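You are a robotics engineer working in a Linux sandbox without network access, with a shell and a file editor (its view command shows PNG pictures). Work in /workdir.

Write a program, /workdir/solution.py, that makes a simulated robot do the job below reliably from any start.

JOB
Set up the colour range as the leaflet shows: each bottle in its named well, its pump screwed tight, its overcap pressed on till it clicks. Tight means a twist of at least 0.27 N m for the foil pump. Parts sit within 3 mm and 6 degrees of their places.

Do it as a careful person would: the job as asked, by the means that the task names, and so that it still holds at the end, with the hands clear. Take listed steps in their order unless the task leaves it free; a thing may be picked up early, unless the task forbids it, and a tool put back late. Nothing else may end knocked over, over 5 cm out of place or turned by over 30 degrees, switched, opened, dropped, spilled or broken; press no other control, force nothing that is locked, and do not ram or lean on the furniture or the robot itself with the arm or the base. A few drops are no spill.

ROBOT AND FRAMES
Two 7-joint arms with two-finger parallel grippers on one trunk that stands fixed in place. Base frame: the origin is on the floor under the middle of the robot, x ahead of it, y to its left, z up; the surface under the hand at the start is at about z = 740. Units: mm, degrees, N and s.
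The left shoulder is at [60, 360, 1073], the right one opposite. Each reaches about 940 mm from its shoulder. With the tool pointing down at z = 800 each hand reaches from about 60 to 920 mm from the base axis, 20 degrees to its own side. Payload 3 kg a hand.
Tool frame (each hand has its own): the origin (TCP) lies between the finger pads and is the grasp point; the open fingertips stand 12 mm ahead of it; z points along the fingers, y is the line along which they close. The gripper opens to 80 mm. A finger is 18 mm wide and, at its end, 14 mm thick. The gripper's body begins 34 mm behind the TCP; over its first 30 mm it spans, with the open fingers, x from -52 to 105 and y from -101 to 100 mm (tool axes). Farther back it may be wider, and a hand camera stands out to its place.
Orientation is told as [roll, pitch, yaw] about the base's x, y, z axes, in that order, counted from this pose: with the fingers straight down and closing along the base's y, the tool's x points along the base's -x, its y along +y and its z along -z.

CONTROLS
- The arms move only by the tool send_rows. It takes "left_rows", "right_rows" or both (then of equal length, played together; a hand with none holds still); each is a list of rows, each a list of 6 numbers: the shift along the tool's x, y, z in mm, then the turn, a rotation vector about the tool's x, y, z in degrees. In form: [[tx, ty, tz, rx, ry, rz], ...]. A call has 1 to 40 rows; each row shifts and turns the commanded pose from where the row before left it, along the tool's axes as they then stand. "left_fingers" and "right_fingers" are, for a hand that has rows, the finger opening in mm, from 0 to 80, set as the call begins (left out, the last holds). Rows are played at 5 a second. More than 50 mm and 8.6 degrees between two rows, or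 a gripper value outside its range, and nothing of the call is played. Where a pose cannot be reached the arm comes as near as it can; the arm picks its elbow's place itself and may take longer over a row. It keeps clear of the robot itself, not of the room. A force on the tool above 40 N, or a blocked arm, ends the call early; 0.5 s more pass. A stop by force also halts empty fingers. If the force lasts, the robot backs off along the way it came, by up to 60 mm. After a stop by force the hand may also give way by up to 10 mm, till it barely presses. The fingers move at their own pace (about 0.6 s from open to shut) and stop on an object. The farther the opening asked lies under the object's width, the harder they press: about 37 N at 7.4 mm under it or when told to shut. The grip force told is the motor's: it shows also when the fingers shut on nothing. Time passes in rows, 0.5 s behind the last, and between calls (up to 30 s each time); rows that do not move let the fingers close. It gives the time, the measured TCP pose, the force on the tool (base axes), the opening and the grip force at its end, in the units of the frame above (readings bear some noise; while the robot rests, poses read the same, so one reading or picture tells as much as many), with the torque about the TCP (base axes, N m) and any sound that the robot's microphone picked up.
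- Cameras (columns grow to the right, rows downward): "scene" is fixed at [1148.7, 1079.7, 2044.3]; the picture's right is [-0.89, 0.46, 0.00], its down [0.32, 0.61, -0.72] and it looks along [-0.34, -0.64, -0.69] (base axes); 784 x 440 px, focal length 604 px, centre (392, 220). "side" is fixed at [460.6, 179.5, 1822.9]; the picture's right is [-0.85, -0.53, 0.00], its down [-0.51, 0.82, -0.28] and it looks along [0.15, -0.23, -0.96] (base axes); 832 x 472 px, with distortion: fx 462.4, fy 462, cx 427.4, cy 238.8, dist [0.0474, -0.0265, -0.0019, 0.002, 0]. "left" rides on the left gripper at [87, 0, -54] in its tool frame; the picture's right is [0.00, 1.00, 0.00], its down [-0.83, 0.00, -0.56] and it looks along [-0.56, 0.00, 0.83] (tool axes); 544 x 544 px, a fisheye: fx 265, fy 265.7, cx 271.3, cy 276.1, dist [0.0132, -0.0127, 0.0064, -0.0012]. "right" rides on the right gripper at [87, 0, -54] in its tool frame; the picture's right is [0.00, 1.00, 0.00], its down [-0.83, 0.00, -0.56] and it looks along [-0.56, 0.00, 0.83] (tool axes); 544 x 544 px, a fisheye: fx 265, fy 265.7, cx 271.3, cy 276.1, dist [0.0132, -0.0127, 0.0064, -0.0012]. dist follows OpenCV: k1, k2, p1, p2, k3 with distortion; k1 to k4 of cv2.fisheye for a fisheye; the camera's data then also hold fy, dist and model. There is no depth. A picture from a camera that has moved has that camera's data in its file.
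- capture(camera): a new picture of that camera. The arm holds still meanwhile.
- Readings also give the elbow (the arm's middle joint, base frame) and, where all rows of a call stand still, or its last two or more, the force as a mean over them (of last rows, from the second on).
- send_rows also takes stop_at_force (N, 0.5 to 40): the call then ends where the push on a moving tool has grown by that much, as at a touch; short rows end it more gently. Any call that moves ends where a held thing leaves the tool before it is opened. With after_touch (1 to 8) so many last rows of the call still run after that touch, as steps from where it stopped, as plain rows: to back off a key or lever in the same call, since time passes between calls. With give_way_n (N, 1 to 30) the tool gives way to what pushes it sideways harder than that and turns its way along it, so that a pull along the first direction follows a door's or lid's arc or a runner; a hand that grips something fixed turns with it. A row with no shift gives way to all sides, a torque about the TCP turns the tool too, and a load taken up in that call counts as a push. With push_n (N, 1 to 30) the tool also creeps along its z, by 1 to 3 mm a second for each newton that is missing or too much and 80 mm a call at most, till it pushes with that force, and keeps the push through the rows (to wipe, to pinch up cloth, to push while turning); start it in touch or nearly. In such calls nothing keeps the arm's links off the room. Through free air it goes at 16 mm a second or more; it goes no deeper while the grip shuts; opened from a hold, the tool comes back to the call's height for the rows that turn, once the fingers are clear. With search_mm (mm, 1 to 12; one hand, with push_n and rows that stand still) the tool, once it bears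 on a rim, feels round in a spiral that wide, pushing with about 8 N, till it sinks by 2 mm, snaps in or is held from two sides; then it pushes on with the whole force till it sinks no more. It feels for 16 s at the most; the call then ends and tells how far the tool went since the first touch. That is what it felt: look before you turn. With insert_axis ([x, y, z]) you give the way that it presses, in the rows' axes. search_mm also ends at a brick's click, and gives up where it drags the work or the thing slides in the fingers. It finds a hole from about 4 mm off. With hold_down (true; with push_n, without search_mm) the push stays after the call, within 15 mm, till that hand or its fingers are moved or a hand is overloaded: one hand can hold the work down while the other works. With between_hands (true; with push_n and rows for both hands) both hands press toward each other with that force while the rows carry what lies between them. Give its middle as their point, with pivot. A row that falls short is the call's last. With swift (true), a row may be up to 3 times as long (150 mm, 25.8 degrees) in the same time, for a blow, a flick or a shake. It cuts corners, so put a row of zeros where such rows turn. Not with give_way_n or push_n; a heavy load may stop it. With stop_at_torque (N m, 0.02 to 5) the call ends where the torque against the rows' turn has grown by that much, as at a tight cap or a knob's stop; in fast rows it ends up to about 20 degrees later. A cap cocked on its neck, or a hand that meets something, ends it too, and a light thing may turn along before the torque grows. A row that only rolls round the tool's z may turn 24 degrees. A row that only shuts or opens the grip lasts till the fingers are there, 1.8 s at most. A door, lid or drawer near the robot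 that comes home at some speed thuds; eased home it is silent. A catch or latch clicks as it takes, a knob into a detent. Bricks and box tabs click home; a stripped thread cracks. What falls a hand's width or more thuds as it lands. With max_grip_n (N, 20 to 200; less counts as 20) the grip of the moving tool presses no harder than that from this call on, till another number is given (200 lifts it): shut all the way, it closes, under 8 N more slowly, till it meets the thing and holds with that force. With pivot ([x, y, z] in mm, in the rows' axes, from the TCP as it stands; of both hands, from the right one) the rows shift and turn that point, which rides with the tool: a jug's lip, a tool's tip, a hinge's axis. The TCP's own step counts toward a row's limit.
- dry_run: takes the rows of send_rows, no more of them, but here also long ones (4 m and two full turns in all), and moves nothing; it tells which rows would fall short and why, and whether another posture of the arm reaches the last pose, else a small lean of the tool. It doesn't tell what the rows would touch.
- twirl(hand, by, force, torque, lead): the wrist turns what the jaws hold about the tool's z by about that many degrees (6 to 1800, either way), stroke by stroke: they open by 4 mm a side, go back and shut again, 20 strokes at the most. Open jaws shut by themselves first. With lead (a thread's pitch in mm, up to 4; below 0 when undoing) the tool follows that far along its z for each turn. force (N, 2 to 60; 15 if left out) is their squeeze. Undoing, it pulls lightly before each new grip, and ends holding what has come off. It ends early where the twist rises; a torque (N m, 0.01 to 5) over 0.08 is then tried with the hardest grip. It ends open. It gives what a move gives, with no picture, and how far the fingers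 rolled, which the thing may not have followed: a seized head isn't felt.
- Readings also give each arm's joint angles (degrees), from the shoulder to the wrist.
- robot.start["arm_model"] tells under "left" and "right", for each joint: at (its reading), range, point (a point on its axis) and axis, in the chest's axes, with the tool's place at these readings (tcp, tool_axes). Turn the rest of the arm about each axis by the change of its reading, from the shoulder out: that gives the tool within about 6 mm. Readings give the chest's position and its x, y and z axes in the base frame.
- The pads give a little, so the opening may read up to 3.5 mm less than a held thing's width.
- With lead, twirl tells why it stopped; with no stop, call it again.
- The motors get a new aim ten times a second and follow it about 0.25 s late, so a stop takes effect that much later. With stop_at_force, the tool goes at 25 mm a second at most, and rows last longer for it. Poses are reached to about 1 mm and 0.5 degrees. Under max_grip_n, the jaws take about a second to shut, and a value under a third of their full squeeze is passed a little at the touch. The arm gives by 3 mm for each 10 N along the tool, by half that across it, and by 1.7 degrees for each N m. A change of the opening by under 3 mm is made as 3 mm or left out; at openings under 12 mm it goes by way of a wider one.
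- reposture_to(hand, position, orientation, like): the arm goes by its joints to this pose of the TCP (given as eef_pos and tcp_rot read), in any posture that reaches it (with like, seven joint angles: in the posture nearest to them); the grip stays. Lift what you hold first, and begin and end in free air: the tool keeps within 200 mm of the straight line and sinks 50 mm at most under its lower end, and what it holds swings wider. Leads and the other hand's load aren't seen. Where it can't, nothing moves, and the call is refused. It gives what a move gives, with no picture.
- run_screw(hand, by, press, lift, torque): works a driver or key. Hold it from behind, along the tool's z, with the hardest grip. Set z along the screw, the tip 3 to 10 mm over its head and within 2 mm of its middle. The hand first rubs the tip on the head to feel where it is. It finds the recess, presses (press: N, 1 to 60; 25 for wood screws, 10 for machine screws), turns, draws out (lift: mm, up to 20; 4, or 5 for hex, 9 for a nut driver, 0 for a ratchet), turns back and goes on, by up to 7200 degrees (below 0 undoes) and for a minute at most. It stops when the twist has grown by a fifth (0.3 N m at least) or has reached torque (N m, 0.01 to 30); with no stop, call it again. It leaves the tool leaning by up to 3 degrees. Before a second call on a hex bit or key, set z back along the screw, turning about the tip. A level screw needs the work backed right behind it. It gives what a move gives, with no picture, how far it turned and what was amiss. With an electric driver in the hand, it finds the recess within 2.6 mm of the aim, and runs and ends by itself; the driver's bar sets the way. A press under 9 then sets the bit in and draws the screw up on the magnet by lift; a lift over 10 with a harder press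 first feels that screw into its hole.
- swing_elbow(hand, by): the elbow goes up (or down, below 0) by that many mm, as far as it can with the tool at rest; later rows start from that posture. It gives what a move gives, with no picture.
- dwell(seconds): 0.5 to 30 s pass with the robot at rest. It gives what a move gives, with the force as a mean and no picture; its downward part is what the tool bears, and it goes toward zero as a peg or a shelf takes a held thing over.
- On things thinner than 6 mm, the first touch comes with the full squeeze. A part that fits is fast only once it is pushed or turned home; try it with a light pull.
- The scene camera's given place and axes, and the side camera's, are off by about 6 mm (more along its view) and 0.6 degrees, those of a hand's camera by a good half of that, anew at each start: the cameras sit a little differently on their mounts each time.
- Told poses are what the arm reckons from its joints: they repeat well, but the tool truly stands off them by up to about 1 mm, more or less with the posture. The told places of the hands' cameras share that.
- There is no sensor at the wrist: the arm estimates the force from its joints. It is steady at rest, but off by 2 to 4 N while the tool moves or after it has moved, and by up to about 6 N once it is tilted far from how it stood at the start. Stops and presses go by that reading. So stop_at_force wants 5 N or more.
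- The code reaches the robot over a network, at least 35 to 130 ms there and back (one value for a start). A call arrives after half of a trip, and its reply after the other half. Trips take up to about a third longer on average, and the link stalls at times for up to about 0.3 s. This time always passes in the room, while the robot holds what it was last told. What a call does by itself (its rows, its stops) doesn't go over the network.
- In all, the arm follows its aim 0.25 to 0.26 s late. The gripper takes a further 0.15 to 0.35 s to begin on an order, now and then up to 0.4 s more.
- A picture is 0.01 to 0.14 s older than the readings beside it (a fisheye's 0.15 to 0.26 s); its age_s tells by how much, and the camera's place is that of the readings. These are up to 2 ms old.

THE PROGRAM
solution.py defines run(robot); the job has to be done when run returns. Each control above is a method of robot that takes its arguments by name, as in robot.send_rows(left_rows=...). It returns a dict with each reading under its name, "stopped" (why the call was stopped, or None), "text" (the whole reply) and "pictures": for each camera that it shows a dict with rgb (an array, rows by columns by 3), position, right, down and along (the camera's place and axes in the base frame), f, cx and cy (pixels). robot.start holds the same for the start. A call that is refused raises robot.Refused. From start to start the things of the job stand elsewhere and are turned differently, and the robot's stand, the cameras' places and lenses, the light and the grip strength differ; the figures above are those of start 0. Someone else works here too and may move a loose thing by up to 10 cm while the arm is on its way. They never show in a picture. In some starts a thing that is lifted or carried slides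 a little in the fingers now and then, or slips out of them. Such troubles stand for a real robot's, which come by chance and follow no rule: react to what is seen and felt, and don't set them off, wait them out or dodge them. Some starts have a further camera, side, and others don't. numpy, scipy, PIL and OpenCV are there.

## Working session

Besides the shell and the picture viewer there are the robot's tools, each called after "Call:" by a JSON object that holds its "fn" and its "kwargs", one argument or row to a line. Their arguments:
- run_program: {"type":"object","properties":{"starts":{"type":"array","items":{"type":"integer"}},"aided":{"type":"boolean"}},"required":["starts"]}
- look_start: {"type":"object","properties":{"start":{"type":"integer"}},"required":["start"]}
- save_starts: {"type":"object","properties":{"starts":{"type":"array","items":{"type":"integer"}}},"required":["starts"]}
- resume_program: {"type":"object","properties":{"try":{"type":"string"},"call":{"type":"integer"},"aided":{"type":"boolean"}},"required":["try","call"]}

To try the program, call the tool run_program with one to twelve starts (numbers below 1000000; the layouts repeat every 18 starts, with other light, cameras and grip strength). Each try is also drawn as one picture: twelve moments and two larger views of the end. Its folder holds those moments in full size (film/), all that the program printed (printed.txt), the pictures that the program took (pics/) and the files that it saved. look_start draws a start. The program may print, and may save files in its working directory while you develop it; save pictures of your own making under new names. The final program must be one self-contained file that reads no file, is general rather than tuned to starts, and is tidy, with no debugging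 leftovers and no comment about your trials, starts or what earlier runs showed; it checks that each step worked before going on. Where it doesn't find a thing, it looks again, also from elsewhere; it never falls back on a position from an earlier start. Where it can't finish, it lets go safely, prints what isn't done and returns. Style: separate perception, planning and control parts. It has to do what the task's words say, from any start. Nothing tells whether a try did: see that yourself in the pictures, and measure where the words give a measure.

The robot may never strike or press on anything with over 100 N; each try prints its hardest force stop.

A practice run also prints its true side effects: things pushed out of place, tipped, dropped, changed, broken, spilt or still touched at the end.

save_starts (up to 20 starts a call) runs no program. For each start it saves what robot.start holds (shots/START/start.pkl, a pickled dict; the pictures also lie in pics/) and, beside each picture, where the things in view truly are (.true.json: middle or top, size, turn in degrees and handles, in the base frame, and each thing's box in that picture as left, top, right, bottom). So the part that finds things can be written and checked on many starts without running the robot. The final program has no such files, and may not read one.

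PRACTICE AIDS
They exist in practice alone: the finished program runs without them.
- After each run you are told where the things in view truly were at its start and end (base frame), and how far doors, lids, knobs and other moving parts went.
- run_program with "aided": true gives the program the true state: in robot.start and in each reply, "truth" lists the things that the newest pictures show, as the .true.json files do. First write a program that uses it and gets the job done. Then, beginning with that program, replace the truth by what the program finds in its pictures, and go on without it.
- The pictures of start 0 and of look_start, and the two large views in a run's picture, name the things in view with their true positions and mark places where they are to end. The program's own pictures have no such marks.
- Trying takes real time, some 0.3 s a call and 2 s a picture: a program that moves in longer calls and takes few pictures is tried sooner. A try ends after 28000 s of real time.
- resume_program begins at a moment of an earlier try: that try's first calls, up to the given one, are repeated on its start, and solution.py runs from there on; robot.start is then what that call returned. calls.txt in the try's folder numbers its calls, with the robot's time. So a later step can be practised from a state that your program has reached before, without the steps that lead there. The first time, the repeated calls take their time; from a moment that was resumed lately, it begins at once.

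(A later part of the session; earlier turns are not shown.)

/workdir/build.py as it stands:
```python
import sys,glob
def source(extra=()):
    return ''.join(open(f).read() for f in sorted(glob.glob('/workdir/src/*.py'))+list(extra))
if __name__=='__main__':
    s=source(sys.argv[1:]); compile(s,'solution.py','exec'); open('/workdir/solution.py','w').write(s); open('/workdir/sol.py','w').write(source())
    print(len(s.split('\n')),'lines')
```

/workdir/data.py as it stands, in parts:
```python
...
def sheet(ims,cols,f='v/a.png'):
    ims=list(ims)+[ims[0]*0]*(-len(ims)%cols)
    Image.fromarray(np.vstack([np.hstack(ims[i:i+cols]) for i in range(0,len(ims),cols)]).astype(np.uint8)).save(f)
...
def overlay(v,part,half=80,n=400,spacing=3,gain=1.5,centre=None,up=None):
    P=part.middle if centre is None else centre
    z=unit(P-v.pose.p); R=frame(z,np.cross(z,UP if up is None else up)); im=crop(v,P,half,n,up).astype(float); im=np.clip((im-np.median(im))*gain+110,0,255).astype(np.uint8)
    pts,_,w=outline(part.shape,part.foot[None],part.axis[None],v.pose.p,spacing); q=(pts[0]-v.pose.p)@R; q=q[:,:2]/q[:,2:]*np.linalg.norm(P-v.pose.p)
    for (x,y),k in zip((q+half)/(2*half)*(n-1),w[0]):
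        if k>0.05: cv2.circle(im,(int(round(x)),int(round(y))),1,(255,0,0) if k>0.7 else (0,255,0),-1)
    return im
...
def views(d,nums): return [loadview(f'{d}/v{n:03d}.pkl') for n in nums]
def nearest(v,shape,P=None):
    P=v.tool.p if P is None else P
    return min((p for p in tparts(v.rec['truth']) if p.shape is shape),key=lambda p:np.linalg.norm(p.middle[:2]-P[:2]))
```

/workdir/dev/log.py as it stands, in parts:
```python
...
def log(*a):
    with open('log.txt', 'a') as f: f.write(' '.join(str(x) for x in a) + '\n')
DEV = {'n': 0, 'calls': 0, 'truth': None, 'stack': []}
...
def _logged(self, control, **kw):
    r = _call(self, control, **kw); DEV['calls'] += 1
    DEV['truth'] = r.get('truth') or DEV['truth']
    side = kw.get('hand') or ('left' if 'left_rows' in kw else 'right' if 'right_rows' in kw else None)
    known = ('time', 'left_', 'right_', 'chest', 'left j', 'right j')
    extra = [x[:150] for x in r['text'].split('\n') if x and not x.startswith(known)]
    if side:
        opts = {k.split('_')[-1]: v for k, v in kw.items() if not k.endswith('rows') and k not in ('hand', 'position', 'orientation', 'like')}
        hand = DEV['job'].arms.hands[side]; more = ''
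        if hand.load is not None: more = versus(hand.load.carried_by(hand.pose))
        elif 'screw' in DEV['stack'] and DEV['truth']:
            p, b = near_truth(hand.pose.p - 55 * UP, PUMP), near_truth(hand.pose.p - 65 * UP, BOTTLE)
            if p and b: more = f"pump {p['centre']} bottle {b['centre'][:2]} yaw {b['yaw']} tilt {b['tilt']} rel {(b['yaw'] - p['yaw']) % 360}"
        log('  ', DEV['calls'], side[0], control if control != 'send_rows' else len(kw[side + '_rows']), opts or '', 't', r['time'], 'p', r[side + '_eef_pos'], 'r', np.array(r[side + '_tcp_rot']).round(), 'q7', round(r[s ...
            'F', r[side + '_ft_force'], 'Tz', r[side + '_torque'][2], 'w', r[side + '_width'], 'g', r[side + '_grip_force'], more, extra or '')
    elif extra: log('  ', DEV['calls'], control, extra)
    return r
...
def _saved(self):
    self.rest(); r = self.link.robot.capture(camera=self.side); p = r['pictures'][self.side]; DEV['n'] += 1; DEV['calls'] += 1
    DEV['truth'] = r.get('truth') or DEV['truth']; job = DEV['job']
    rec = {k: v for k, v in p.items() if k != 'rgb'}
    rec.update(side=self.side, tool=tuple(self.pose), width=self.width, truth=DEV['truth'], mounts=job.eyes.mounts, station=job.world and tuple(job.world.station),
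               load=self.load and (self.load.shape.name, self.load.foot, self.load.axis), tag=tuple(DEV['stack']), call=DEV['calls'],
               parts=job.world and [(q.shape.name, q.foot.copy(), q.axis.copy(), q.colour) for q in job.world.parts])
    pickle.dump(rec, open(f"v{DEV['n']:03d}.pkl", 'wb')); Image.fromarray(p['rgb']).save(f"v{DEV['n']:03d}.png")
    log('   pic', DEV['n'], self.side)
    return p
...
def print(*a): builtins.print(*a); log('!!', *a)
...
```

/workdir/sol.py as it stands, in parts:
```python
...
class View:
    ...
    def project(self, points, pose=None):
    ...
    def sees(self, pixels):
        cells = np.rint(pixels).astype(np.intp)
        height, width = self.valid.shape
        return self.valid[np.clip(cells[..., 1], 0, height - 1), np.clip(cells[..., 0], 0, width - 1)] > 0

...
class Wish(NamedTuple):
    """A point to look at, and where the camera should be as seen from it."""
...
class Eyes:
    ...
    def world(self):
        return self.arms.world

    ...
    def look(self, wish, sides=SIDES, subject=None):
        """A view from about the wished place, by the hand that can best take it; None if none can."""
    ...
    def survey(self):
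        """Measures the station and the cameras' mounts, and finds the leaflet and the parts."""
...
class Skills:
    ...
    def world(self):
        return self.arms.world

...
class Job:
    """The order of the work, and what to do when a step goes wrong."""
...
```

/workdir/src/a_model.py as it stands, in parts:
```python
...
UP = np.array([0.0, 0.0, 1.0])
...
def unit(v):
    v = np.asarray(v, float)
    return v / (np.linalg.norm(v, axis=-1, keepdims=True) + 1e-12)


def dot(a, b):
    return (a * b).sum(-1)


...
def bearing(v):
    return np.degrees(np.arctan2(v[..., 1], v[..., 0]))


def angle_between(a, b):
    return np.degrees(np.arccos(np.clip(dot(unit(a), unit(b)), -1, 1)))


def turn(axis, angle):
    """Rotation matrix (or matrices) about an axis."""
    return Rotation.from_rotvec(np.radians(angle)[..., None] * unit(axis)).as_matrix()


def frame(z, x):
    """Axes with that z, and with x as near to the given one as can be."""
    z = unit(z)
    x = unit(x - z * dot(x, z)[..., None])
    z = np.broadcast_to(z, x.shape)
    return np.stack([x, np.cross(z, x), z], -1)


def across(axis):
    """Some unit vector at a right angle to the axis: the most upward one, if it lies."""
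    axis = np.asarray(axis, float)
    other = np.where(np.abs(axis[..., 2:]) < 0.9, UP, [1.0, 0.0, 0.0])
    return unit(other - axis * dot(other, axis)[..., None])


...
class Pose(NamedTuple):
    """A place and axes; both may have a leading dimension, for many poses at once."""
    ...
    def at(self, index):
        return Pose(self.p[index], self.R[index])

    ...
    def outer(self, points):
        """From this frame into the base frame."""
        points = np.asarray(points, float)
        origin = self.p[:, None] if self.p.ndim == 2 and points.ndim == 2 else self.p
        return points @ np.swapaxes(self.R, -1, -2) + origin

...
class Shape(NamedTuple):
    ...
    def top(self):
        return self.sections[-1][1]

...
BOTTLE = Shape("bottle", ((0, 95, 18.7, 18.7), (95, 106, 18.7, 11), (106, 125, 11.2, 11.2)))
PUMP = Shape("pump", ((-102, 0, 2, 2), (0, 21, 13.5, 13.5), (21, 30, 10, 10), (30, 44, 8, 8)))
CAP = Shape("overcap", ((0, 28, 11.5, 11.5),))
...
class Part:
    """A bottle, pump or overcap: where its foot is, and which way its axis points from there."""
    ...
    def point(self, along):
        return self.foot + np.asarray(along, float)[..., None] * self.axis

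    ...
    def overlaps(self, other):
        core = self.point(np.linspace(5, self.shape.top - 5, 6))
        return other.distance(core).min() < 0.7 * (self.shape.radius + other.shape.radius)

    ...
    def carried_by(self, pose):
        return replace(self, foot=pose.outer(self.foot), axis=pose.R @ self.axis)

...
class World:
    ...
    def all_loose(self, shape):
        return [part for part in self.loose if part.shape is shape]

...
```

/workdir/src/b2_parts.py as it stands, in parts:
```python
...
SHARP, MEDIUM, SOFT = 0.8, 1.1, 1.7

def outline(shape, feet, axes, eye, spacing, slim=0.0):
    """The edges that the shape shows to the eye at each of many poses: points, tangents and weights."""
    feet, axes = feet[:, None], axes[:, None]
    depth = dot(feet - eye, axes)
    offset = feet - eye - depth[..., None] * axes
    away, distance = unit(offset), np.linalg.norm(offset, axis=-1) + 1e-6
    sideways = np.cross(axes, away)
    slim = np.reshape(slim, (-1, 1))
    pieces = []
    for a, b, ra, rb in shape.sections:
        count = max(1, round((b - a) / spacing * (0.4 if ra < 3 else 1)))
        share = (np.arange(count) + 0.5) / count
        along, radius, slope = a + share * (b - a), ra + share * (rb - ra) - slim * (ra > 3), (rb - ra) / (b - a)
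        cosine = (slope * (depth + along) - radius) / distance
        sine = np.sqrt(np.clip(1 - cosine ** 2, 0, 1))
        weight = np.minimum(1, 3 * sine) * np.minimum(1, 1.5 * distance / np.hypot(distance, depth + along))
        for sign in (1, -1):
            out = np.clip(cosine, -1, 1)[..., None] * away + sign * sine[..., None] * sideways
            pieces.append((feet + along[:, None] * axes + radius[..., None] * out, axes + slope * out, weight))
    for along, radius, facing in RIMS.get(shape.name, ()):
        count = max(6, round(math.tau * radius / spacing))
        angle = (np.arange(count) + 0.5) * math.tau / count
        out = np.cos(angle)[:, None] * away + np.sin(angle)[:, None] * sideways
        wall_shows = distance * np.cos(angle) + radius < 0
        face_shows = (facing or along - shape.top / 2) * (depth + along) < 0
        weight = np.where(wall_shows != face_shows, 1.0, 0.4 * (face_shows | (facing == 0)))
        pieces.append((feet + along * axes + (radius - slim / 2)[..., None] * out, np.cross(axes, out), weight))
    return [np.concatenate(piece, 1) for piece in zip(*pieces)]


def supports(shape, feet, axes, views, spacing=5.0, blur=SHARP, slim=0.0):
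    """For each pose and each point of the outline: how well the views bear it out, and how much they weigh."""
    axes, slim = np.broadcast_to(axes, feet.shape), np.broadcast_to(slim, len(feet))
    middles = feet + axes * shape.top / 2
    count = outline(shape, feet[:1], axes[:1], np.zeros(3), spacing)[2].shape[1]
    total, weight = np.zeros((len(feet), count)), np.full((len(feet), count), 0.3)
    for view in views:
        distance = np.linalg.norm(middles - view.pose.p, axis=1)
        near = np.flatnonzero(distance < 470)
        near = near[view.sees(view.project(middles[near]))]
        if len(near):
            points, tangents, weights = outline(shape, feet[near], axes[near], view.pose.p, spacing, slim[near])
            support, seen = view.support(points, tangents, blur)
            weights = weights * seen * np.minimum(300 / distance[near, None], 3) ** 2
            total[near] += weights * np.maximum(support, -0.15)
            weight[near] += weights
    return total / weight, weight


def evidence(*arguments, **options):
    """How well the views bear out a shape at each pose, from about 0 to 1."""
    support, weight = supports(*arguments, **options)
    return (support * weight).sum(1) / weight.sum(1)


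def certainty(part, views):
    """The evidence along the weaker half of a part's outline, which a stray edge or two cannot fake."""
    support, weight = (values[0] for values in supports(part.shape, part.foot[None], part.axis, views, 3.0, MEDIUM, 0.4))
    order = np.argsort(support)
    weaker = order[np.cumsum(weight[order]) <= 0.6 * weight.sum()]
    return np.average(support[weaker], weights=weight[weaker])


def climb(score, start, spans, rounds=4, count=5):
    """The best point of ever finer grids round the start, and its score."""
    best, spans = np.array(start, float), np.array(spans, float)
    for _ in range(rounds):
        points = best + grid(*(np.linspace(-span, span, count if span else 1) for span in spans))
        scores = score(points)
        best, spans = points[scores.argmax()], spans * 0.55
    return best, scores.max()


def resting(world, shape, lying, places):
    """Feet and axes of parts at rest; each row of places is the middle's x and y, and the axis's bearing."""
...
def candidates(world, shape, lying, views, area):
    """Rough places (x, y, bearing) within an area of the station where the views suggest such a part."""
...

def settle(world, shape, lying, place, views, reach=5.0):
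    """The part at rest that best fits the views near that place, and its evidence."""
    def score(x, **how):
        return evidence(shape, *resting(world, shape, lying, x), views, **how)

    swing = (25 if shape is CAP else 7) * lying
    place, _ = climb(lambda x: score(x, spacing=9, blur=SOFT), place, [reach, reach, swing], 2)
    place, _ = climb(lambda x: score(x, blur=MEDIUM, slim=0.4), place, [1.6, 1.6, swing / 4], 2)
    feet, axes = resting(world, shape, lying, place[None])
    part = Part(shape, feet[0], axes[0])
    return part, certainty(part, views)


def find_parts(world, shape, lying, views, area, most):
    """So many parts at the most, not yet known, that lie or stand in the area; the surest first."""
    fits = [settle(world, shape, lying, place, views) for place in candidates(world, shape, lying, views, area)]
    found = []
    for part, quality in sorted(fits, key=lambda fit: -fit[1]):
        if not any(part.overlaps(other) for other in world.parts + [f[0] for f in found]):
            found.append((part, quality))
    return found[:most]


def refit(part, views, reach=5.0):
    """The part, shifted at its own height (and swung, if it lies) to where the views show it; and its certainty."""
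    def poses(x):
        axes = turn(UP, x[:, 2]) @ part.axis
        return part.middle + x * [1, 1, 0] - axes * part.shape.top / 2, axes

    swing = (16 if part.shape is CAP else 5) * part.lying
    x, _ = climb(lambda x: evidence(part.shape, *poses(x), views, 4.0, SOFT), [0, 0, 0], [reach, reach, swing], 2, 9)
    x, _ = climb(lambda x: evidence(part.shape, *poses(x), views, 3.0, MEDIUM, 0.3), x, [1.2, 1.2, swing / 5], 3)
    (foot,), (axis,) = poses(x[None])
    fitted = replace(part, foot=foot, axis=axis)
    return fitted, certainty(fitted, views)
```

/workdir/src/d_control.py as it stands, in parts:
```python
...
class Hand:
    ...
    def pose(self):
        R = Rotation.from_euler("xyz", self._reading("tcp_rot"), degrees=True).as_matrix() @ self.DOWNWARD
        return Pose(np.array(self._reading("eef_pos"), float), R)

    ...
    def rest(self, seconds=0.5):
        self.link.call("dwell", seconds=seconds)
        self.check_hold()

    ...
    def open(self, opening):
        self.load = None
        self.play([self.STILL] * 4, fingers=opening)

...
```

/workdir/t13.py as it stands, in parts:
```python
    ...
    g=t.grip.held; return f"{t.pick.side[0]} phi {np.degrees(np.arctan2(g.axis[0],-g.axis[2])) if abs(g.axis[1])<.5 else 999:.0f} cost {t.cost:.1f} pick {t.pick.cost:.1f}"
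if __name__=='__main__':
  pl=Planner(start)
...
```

View /workdir/v/a.png

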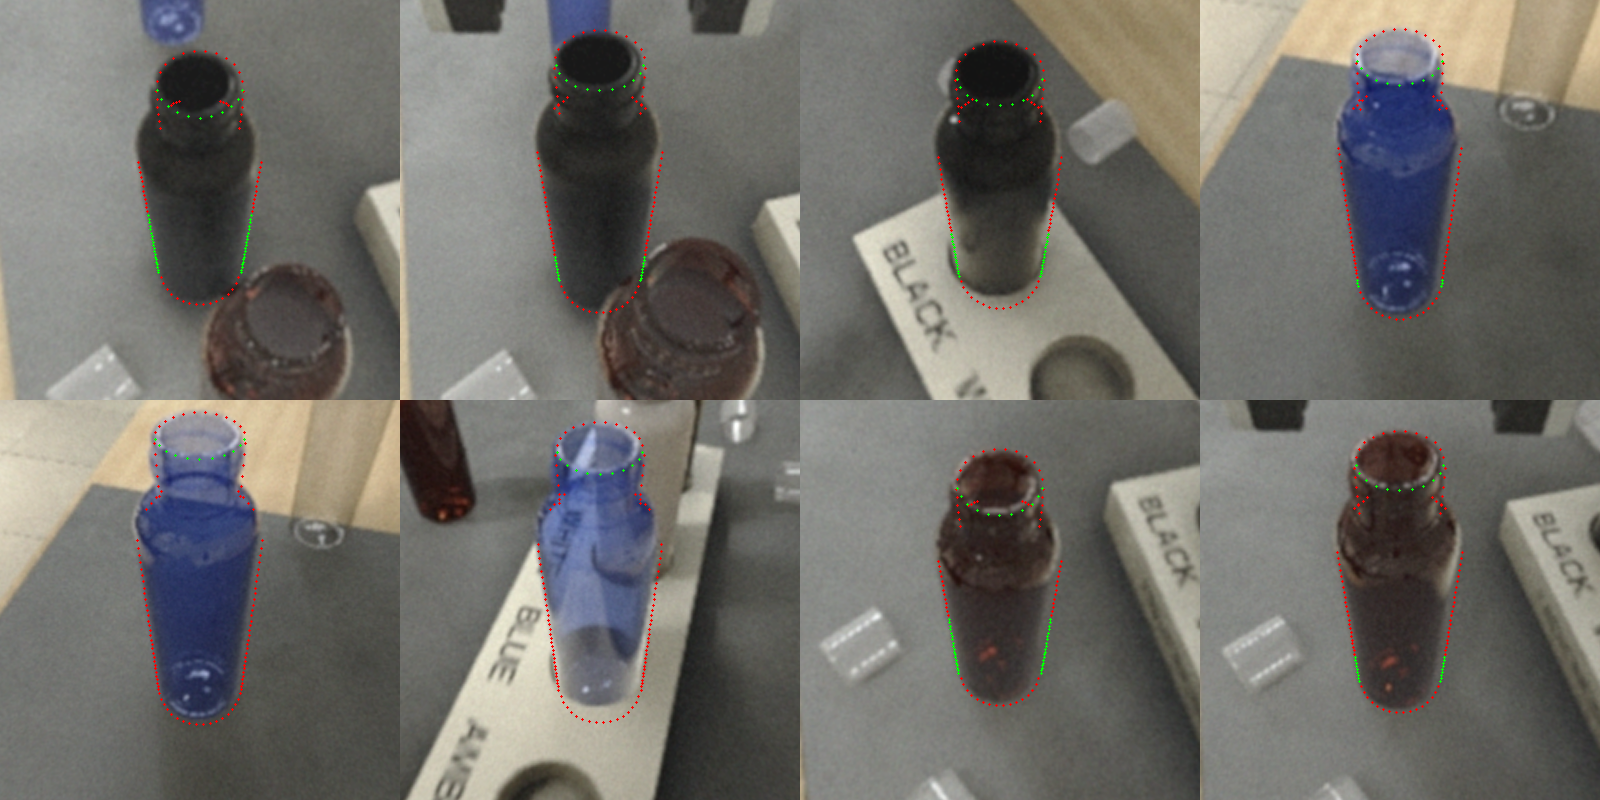

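```bash
cd /workdir && cat > dev/prof.py <<'EOF'
def _run(robot):
    job = Job(robot); eyes, arms = job.eyes, job.arms
    eyes.STILL_THERE = -1
    eyes.survey(); w = job.world
    pumps = w.all_loose(PUMP)
    for p, az, el, d in ((pumps[0], 90, 8, 130), (pumps[0], 160, 8, 130), (pumps[2], 180, 8, 130), (pumps[2], 180, 35, 130), (pumps[0], 120, 50, 130), (pumps[0], 180, 80, 150)):
        eyes.look(Wish(p.point(22), az, el, d), subject=p)
    for b in w.all_loose(BOTTLE):
        if b.lying:
            for s in (110, 20):
                for k in (90, 270): eyes.look(Wish(b.point(s), bearing(b.axis) + k, 80, 140), subject=b)
        else:
            eyes.look(Wish(b.point(110), 120, 10, 140), subject=b)
    for c in w.all_loose(CAP)[:3]:
        eyes.look(Wish(c.middle, bearing(c.axis) + 90, 70, 120), subject=c)
EOF
python - <<'EOF'
s=open('/workdir/dev/log.py').read()
s=s.replace("""    self.rest(); r = self.link.robot.capture""","""    if DEV['n'] >= DEV.get('budget', 230): raise KeyError('picture budget spent')
    self.rest(); r = self.link.robot.capture""")
s=s.replace("if x and not x.startswith(known)]","if x and not x.startswith(known + ('stops so far',))]")
open('/workdir/dev/log.py','w').write(s)
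EOF
python build.py dev/log.py dev/prof.py
```

```text
1964 lines
```

Call:
{"fn": "run_program", "kwargs": {
  "starts": [4],
  "aided": true
}}

```text
start 4: the program ran to its end; ended at 218 s after 175 calls; force stops 0; side effects: none; picture: runs/021_start4/film.png
truly, at the start (base frame, mm): display bottle middle [525.0, 3.0, 812.0], turned 80.0 degrees; display bottle middle [564.0, 473.0, 758.0], turned 0.0 degrees; display bottle middle [492.0, 92.0, 812.0], turned -17.0 degrees; display bottle middle [566.0, 118.0, 812.0], turned -147.0 degrees; display bottle middle [457.0, 194.0, 812.0], turned 55.0 degrees; foil pump middle [537.0, -226.0, 829.0], turned -90.0 degrees; pump overcap middle [473.0, 283.0, 761.0], turned 167.0 degrees; foil pump middle [537.0, -276.0, 829.0], turned -90.0 degrees; pump overcap middle [654.0, 361.0, 761.0], turned -86.0 degrees; foil pump middle [537.0, -326.0, 829.0], turned -90.0 degrees; pump overcap middle [562.0, 54.0, 761.0], turned 102.0 degrees; foil pump middle [537.0, -376.0, 829.0], turned -90.0 degrees; pump overcap middle [606.0, 189.0, 761.0], turned 160.0 degrees; foil pump middle [537.0, -426.0, 829.0], turned -90.0 degrees; pump overcap middle [565.0, 369.0, 761.0], turned 8.0 degrees; first foil pump head middle [537.0, -226.0, 901.0], slid to -0.0 (shut 0.0, open 5.0)
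truly, at the end (base frame, mm): display bottle middle [525.0, 3.0, 812.0], turned 80.0 degrees; display bottle middle [564.0, 473.0, 758.0], turned 0.0 degrees; display bottle middle [492.0, 92.0, 812.0], turned -17.0 degrees; display bottle middle [566.0, 118.0, 812.0], turned -147.0 degrees; display bottle middle [457.0, 194.0, 812.0], turned 55.0 degrees; foil pump middle [537.0, -226.0, 829.0], turned -90.0 degrees; pump overcap middle [473.0, 283.0, 761.0], turned 167.0 degrees; foil pump middle [537.0, -276.0, 829.0], turned -90.0 degrees; pump overcap middle [654.0, 361.0, 761.0], turned -86.0 degrees; foil pump middle [537.0, -326.0, 829.0], turned -90.0 degrees; pump overcap middle [562.0, 54.0, 761.0], turned 102.0 degrees; foil pump middle [537.0, -376.0, 829.0], turned -90.0 degrees; pump overcap middle [606.0, 189.0, 761.0], turned 160.0 degrees; foil pump middle [537.0, -426.0, 829.0], turned -90.0 degrees; pump overcap middle [565.0, 369.0, 761.0], turned 8.0 degrees; display plinth middle [647.0, -30.0, 763.0], turned -90.0 degrees
truly, parts that move: first foil pump head slides from 0 (shut) to 5 (open) mm: -0 at the start, -0 to -0 on the way, -0 at the end; third foil pump head slides from 0 (shut) to 5 (open) mm: -0 at the start, -0 to -0 on the way, -0 at the end; fifth foil pump head slides from 0 (shut) to 5 (open) mm: -0 at the start, -0 to -0 on the way, -0 at the end
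```

```bash
cd /workdir && tail -1 runs/021_start4/log.txt && cat > t14.py <<'EOF'
from data import *
d='runs/021_start4'; V=views(d,range(21,len(glob.glob(d+'/v*.png'))+1))
def rect(v,p,s0,s1,R,k):
    s=np.arange(s1,s0,-1/k); r=np.arange(-R,R,1/k); S,Rr=np.meshgrid(s,r,indexing='ij')
    off=p.foot-v.pose.p; off=off-p.axis*dot(off,p.axis); D=np.linalg.norm(off); away=off/D; side=np.cross(p.axis,away)
    c=-np.abs(Rr)/D; P=p.point(S)+np.abs(Rr)[...,None]*(c[...,None]*away)+(Rr*np.sqrt(1-c*c))[...,None]*side
    im=cv2.remap(v.rgb,v.project(P).astype(np.float32),None,cv2.INTER_CUBIC).astype(float); im=np.clip((im/255)**0.7*300,0,255).astype(np.uint8)
    for x in np.arange(np.ceil(s0/5)*5,s1,5):
        y=int((s1-x)*k); im[y,::6]=(255,0,0); cv2.putText(im,str(int(x)),(0,y),0,.4,(255,255,0))
    for x in np.arange(-20,21,5):
        if abs(x)<R: im[::6,int((x+R)*k)]=(0,255,0)
    return im
if __name__=='__main__':
  ims=[]
  for i,v in enumerate(V):
    ps=[Part(PUMP if n=='pump' else BOTTLE if n=='bottle' else CAP,f,a) for n,f,a,c in v.rec['parts']]
    p=min(ps,key=lambda p:angle_between(p.middle-v.pose.p,v.pose.R[:,2])+np.linalg.norm(p.middle-v.pose.p)/10)
    print(i,p,p.foot,np.linalg.norm(p.middle-v.pose.p).round(),angle_between(p.middle-v.pose.p,p.axis).round())
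    if p.shape is PUMP: t=nearest(v,PUMP,p.foot); ims.append(rect(v,t,-8,52,22,9))
    elif p.shape is BOTTLE: ims.append(rect(v,p,*((72,132) if np.linalg.norm(p.point(110)-v.pose.p)<np.linalg.norm(p.point(20)-v.pose.p) else (-10,50)),22,9))
    else: ims.append(rect(v,p,-16,44,22,9))
  sheet(ims[:8],4); sheet(ims[8:],5,'v/b.png')
EOF
python t14.py
```

```text
end; real 178 pics 37 calls 175
0 pump [ 536.8 -225.2  865. ] 134.0 101.0
1 pump [ 536.8 -225.2  865. ] 133.0 114.0
2 pump [ 536.6 -325.5  865. ] 134.0 116.0
3 pump [ 536.6 -325.5  865. ] 133.0 128.0
4 pump [ 536.8 -225.2  865. ] 133.0 142.0
5 pump [ 536.8 -225.2  865. ] 153.0 160.0
6 bottle [525.3   3.2 750. ] 169.0 131.0
7 bottle [566.3 118.8 750. ] 169.0 131.0
8 bottle [492.5  92.3 750. ] 159.0 119.0
9 bottle [457.8 193.3 750. ] 160.0 119.0
10 bottle [564.3 412.8 758.7] 150.0 108.0
11 bottle [564.3 412.8 758.7] 154.0 111.0
12 bottle [564.3 412.8 758.7] 148.0 74.0Traceback (most recent call last):
  File "/workdir/t14.py", line 20, in <module>
    elif p.shape is BOTTLE: ims.append(rect(v,p,*((72,132) if np.linalg.norm(p.point(110)-v.pose.p)<np.linalg.norm(p.point(20)-v.pose.p) else (-10,50)),22,9))
                                       ~~~~^^^^^^^^^^^^^^^^^^^^^^^^^^^^^^^^^^^^^^^^^^^^^^^^^^^^^^^^^^^^^^^^^^^^^^^^^^^^^^^^^^^^^^^^^^^^^^^^^^^^^^^^^^^^^^^^^^
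  File "/workdir/t14.py", line 9, in rect
    y=int((s1-x)*k); im[y,::6]=(255,0,0); cv2.putText(im,str(int(x)),(0,y),0,.4,(255,255,0))
                     ~~^^^^^^^
IndexError: index 540 is out of bounds for axis 0 with size 540
```

View /workdir/v/a.png

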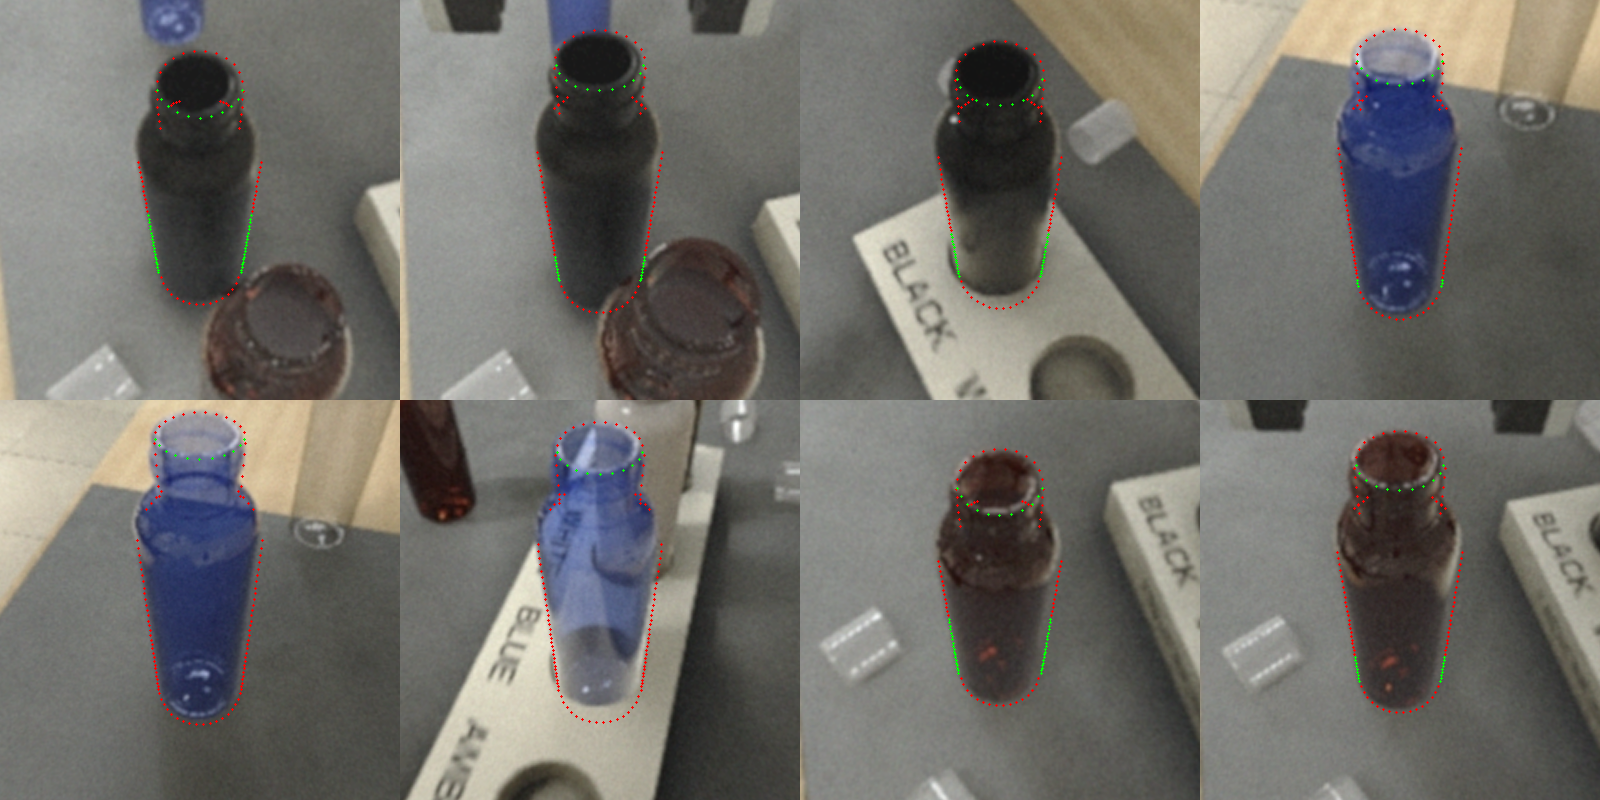

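View /workdir/v/b.png

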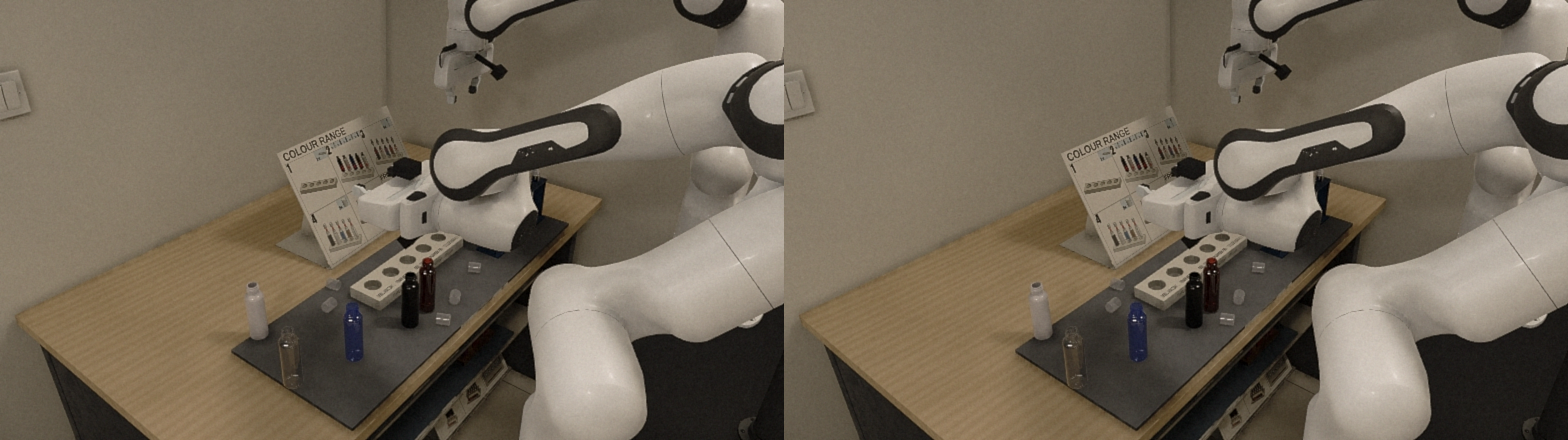

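```bash
cd /workdir && sed -i 's/y=int((s1-x)\*k); im/y=min(int((s1-x)*k),len(im)-1); im/; s/sheet(ims\[:8\],4); sheet(ims\[8:\],5,.v\/b.png.)/sheet([ims[i] for i in (0,1,2,8,10,11,12,15)],4)/' t14.py && python t14.py | tail -5
```

```text
12 bottle [564.3 412.8 758.7] 148.0 74.0
13 overcap [578.8 371.7 761.5] 159.0 80.0
14 overcap [654.7 347.2 761.5] 124.0 91.0
15 overcap [618.7 185.2 761.5] 152.0 90.0
16 bottle [525.3   3.2 750. ] 226.0 144.0
```

View /workdir/v/a.png

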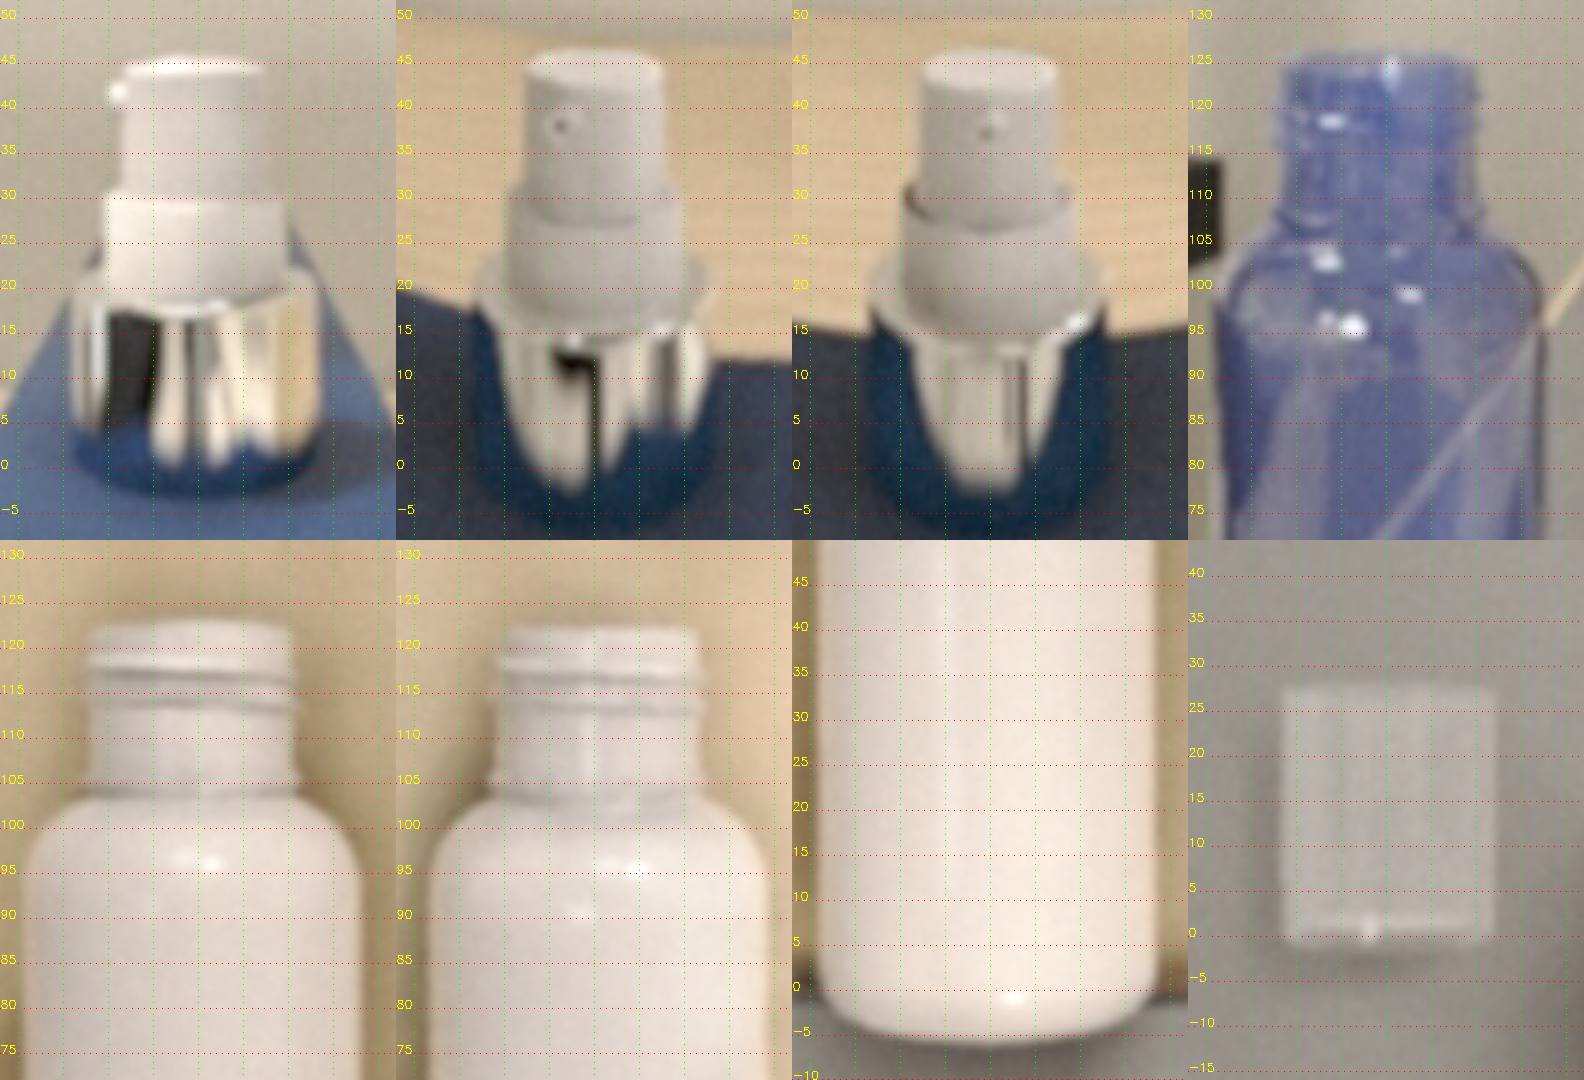

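```bash
cd /workdir && python - <<'EOF'
import re
s=open('src/b2_parts.py').read()
i=s.index('def refit('); s=s[:i].rstrip()+'\n'
a=s.index('def certainty('); b=s.index('def climb(')
s=s[:a]+s[b:]
a=s.index('def settle('); 
s=s[:a]+'''def find_parts(world, shape, lying, views, area, most):
    """So many parts at the most, not yet known, that lie or stand in the area, with their certainty; the surest first."""
    def score(places):
        return evidence(shape, *resting(world, shape, lying, places), views, 9, SOFT)

    fits, found = [], []
    for place in candidates(world, shape, lying, views, area):
        place, _ = climb(score, place, [5, 5, (25 if shape is CAP else 7) * lying], 3)
        (foot,), (axis,) = resting(world, shape, lying, place[None])
        fits.append(refit(Part(shape, foot, axis), views, 3.0, world.parts))
    for part, certainty in sorted(fits, key=lambda fit: -fit[1]):
        if not any(part.overlaps(other) for other in world.parts + [fit[0] for fit in found]):
            found.append((part, certainty))
    return found[:most]
'''
# the coarse outline needs no slimming any more
s=s.replace('def outline(shape, feet, axes, eye, spacing, slim=0.0):','def outline(shape, feet, axes, eye, spacing):').replace('    slim = np.reshape(slim, (-1, 1))\n','').replace(' - slim * (ra > 3)','').replace('(radius - slim / 2)[..., None] * out','radius * out')
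s=s.replace('spacing=5.0, blur=SHARP, slim=0.0):','spacing=5.0, blur=SOFT):').replace('axes, slim = np.broadcast_to(axes, feet.shape), np.broadcast_to(slim, len(feet))','axes = np.broadcast_to(axes, feet.shape)').replace(', spacing, slim[near])',', spacing)')
s=s.replace('radius[..., None] * out, axes + slope','radius[:, None] * out, axes + slope')
open('src/b2_parts.py','w').write(s)
EOF
cat > src/b2b_contour.py <<'EOF'


# The exact profile of each shape, as corners (place along the axis, radius) from its foot to its top.
PROFILES = {
    BOTTLE: np.array([(0, 0), (0, 14.5), (0.9, 16.7), (2.4, 17.8), (4.5, 18.2), (95, 18.2), (99, 17.6), (102, 16),
                      (104.5, 13.6), (106, 10.8), (125, 10.8), (125, 8.8), (124, 8.8)]),
    PUMP: np.array([(-102, 0), (-102, 1.9), (0, 1.9), (0, 13.3), (20, 13.3), (20, 9.7), (29.5, 9.7), (29.5, 7.7),
                    (44.5, 7.7), (44.5, 0)]),
    CAP: np.array([(1, 10.3), (0, 10.3), (0, 11.4), (28, 11.4), (28, 0)])}


def hides(part, points, eye):
    """Whether the part's body lies between each point and the eye."""
    sight = points[:, None] + unit(eye - points)[:, None] * np.geomspace(1.5, 250, 34)[:, None] - part.foot
    along = sight @ part.axis
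    profile = PROFILES[part.shape][1:-2] if part.shape is BOTTLE else PROFILES[part.shape][1 + (part.shape is CAP):-1]
    radius = np.interp(along, *profile.T, left=0, right=0)
    return (np.linalg.norm(sight - along[..., None] * part.axis, axis=-1) < radius - 0.3).any(1)


def contour(part, eye, spacing):
    """The edges that the part shows to the eye: points, the short step along the edge at each, and weights."""
    profile = PROFILES[part.shape]
    axes = frame(part.axis, eye - part.foot + 1e-3 * across(part.axis))
    distance, _, height = (eye - part.foot) @ axes
    spans = np.diff(profile, axis=0)
    normals = unit(spans[:, ::-1] * [-1, 1])    # along the axis, and away from it

    def facing(face, along, radius, cosine):
        return normals[face, 0] * (height - along) + normals[face, 1] * (distance * cosine - radius)

    def place(along, radius, angle):
        return np.stack([radius * np.cos(angle), radius * np.sin(angle), along + 0 * angle], -1)

    pieces = []
    for face, span in enumerate(spans):
        along, radius = profile[face]
        if face:
            count = math.ceil(math.tau * radius / spacing)
            angle = (np.arange(count) + 0.5) * math.tau / count
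            fronts = sum(facing(f, along, radius, np.cos(angle)) > 0 for f in (face - 1, face))
            crease = 0.5 * (normals[face - 1] @ normals[face] < 0.3)
            weight = np.choose(fronts, [crease * (part.shape is CAP), 1.0, crease])
            pieces.append((place(along, radius, angle), place(0, math.tau * radius / count, angle + math.pi / 2), weight))
        cosine = -facing(face, along, radius, 0) / (normals[face, 1] * distance + 1e-9)
        if abs(cosine) < 1:
            count = math.ceil(np.linalg.norm(span) / spacing)
            along, radius = (profile[face] + span * (np.arange(count)[:, None] + 0.5) / count).T
            for angle in np.outer([1, -1], np.full(count, math.acos(cosine))):
                pieces.append((place(along, radius, angle), place(*span / count, angle), np.ones(count)))
    points, steps, weights = (np.concatenate(piece) for piece in zip(*pieces))
    points, steps = points @ axes.T + part.foot, steps @ axes.T
    shown = (weights > 0) & ((part.shape is CAP) | ~hides(part, points, eye))
    return points[shown], steps[shown], weights[shown]


class Tracing:
    """A part's contour in some views, to score small moves of it. Other parts hide it, and so does a floor."""

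    def __init__(self, part, views, others=(), floor=-np.inf):
        self.part, self.traces = part, []
        for view in views:
            distance = np.linalg.norm(part.middle - view.pose.p)
            if distance > 470:
                continue
            points, steps, weights = contour(part, view.pose.p, max(1.5, distance / 90))
            pixels = view.project(points)
            shown = view.sees(pixels) & (points[:, 2] > floor)
            for other in others:
                if other is not part and angle_between(other.middle - view.pose.p, part.middle - view.pose.p) < 40:
                    shown &= ~hides(other, points, view.pose.p)
            weights = weights * np.linalg.norm(view.project(points + steps) - pixels, axis=1) * min(1, 200 / distance)
            if shown.sum() > 10:
                self.traces.append((view, points[shown], unit(steps[shown]), weights[shown]))
        self.weights = np.concatenate([[30.0]] + [trace[3] for trace in self.traces])

    def _supports(self, moves, blur):
        supports = [view.support(moves.outer(points), tangents @ np.swapaxes(moves.R, 1, 2), blur)[0]
                    for view, points, tangents, _ in self.traces]
        return np.concatenate([np.zeros((len(moves.p), 1))] + supports, 1).clip(-0.15)

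    def score(self, moves, blur):
        """How well the views bear the contour out after each of the rigid moves, from about 0 to 1."""
        return self._supports(moves, blur) @ self.weights / self.weights.sum()

    def certainty(self):
        """The score along the weaker part of the contour, which a stray edge or two cannot fake."""
        support = self._supports(Pose(np.zeros((1, 3)), np.eye(3)[None]), MEDIUM)[0]
        order = np.argsort(support)
        before = np.cumsum(self.weights[order]) - self.weights[order]
        weaker = order[before < 0.7 * self.weights.sum()]
        return np.average(support[weaker], weights=self.weights[weaker])


def moves_about(pivot, shifts, axis, angles):
    R = turn(axis, angles)
    return Pose(pivot + shifts - R @ pivot, R)


def refit(part, views, reach, others=(), floor=-np.inf):
    """The part, shifted at its own height (and swung, if it lies) to where the views show it; and its certainty."""
    others = [other for other in others if other is not part]
    swing = min(16, reach * (3 if part.shape is CAP else 1)) * part.lying
    for blur, spans, count in ((SOFT, [reach, reach, swing], 9 if reach > 3 else 5), (MEDIUM, [1.2, 1.2, swing / 4], 5)):
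        tracing = Tracing(part, views, others, floor)

        def moves(x):
            return moves_about(part.middle, x * [1, 1, 0], UP, x[:, 2])

        best, _ = climb(lambda x: tracing.score(moves(x), blur), [0, 0, 0], spans, 2, count)
        part = part.carried_by(moves(best[None]).at(0))
    return part, Tracing(part, views, others, floor).certainty()
EOF
python build.py && sed -i 's/pts,_,w=outline(part.shape,part.foot\[None\],part.axis\[None\],v.pose.p,spacing); q=(pts\[0\]-v.pose.p)@R/pts,_,w=contour(part,v.pose.p,spacing); w=w[None]; q=(pts-v.pose.p)@R/' data.py && cat > t15.py <<'EOF'
from data import *
d='runs/020_start7'; ims=[]
for v in views(d,[21,22,25,26,27,30,31,32,35,36,37,40,41,42,45]):
    p=nearest(v,BOTTLE); fl=776 if p.foot[2]>755 else -np.inf; t0=time.time(); f,q=refit(p,[v],6,floor=fl)
    g,q2=refit(Part(BOTTLE,p.foot+[0,-45,0]),[v],6,floor=fl)
    print(v.tag[-1],(f.foot-p.foot)[:2],round(q,2),round(q2,2),round(time.time()-t0,2)); ims.append(overlay(v,f,half=70,n=400,gain=1.3,spacing=2))
ims=[ims[i] for i in (1,7,8,13)]
for v in views(d,[86])+views('runs/021_start4',range(21,27)):
    p=nearest(v,PUMP,v.pose.outer([0,0,130])); f,q=refit(p,[v],4,floor=864);g,q2=refit(Part(PUMP,p.foot+[0,-25,0]),[v],4,floor=864)
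    print('pump',(f.foot-p.foot)[:2],round(q,2),round(q2,2)); ims.append(overlay(v,f,half=35,n=400,gain=1.3,spacing=1.5))
sheet([ims[i] for i in (0,1,2,3,4,6,9,10)],4)
EOF
python t15.py
```

```text
1935 lines
pick [-0.9  0.6] 0.38 0.04 0.06
pick [-1.  0.] 0.37 0.02 0.06
let_stand [-0.8  0.9] 0.34 -0.04 0.06
pick [-0.3 -0.3] 0.4 0.01 0.06
pick [-0.3 -0.3] 0.37 0.01 0.06
let_stand [-0.8 -0.3] 0.28 -0.02 0.06
pick [-1.2  0.9] 0.32 -0.03 0.06
pick [-1.3  1. ] 0.33 -0.02 0.06
let_stand [-0.8  0.1] 0.21 -0.03 0.06
pick [0. 0.] 0.26 -0.01 0.06
pick [-0.8  0.8] 0.3 -0.01 0.06
let_stand [-0.5  1.6] 0.23 -0.01 0.05
pick [ 0.3 -0.7] 0.2 -0.03 0.06
pick [-0.   0.3] 0.23 -0.04 0.06
let_stand [-5.1  3.5] 0.09 -0.02 0.06
pump [0.7 0. ] 0.22 0.07
pump [-0.5 -2.4] 0.2 0.11
pump [ 1.3 -0.8] 0.29 0.0
pump [ 1.1 -0.2] 0.3 -0.02
pump [0.5 0. ] 0.27 -0.04
pump [ 0.  -0.7] 0.36 0.0
pump [0. 0.] 0.32 -0.04
```

View /workdir/v/a.png

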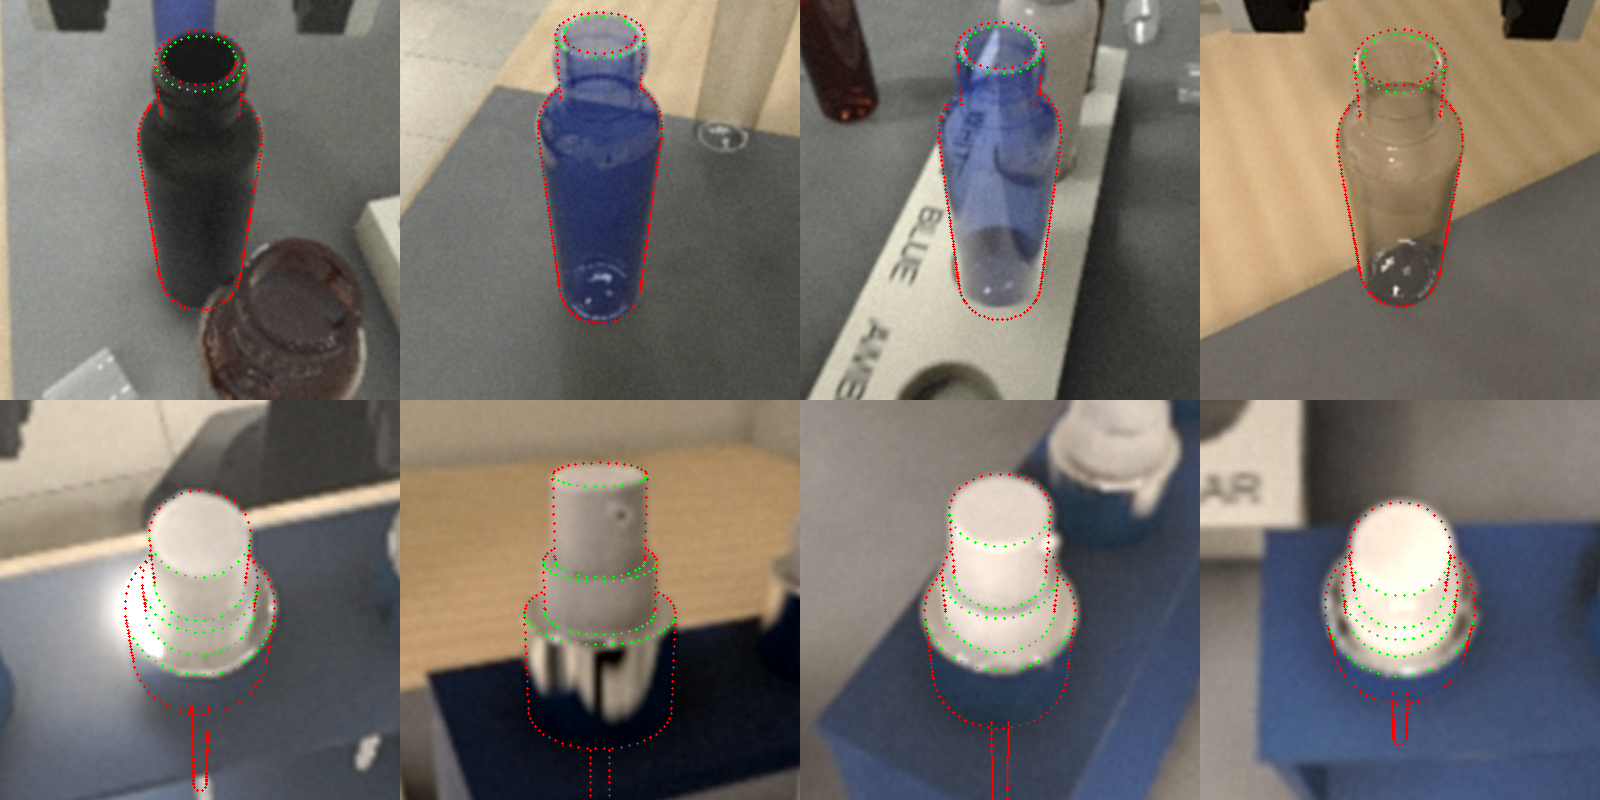

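```bash
cd /workdir && ls src
```

```text
a_model.py
b1_view.py
b2_parts.py
b2b_contour.py
b3_leaflet.py
b4_looks.py
c1_plan.py
c2_grips.py
d_control.py
e1_crew.py
e2_eyes.py
e3_skills.py
e4_job.py
```

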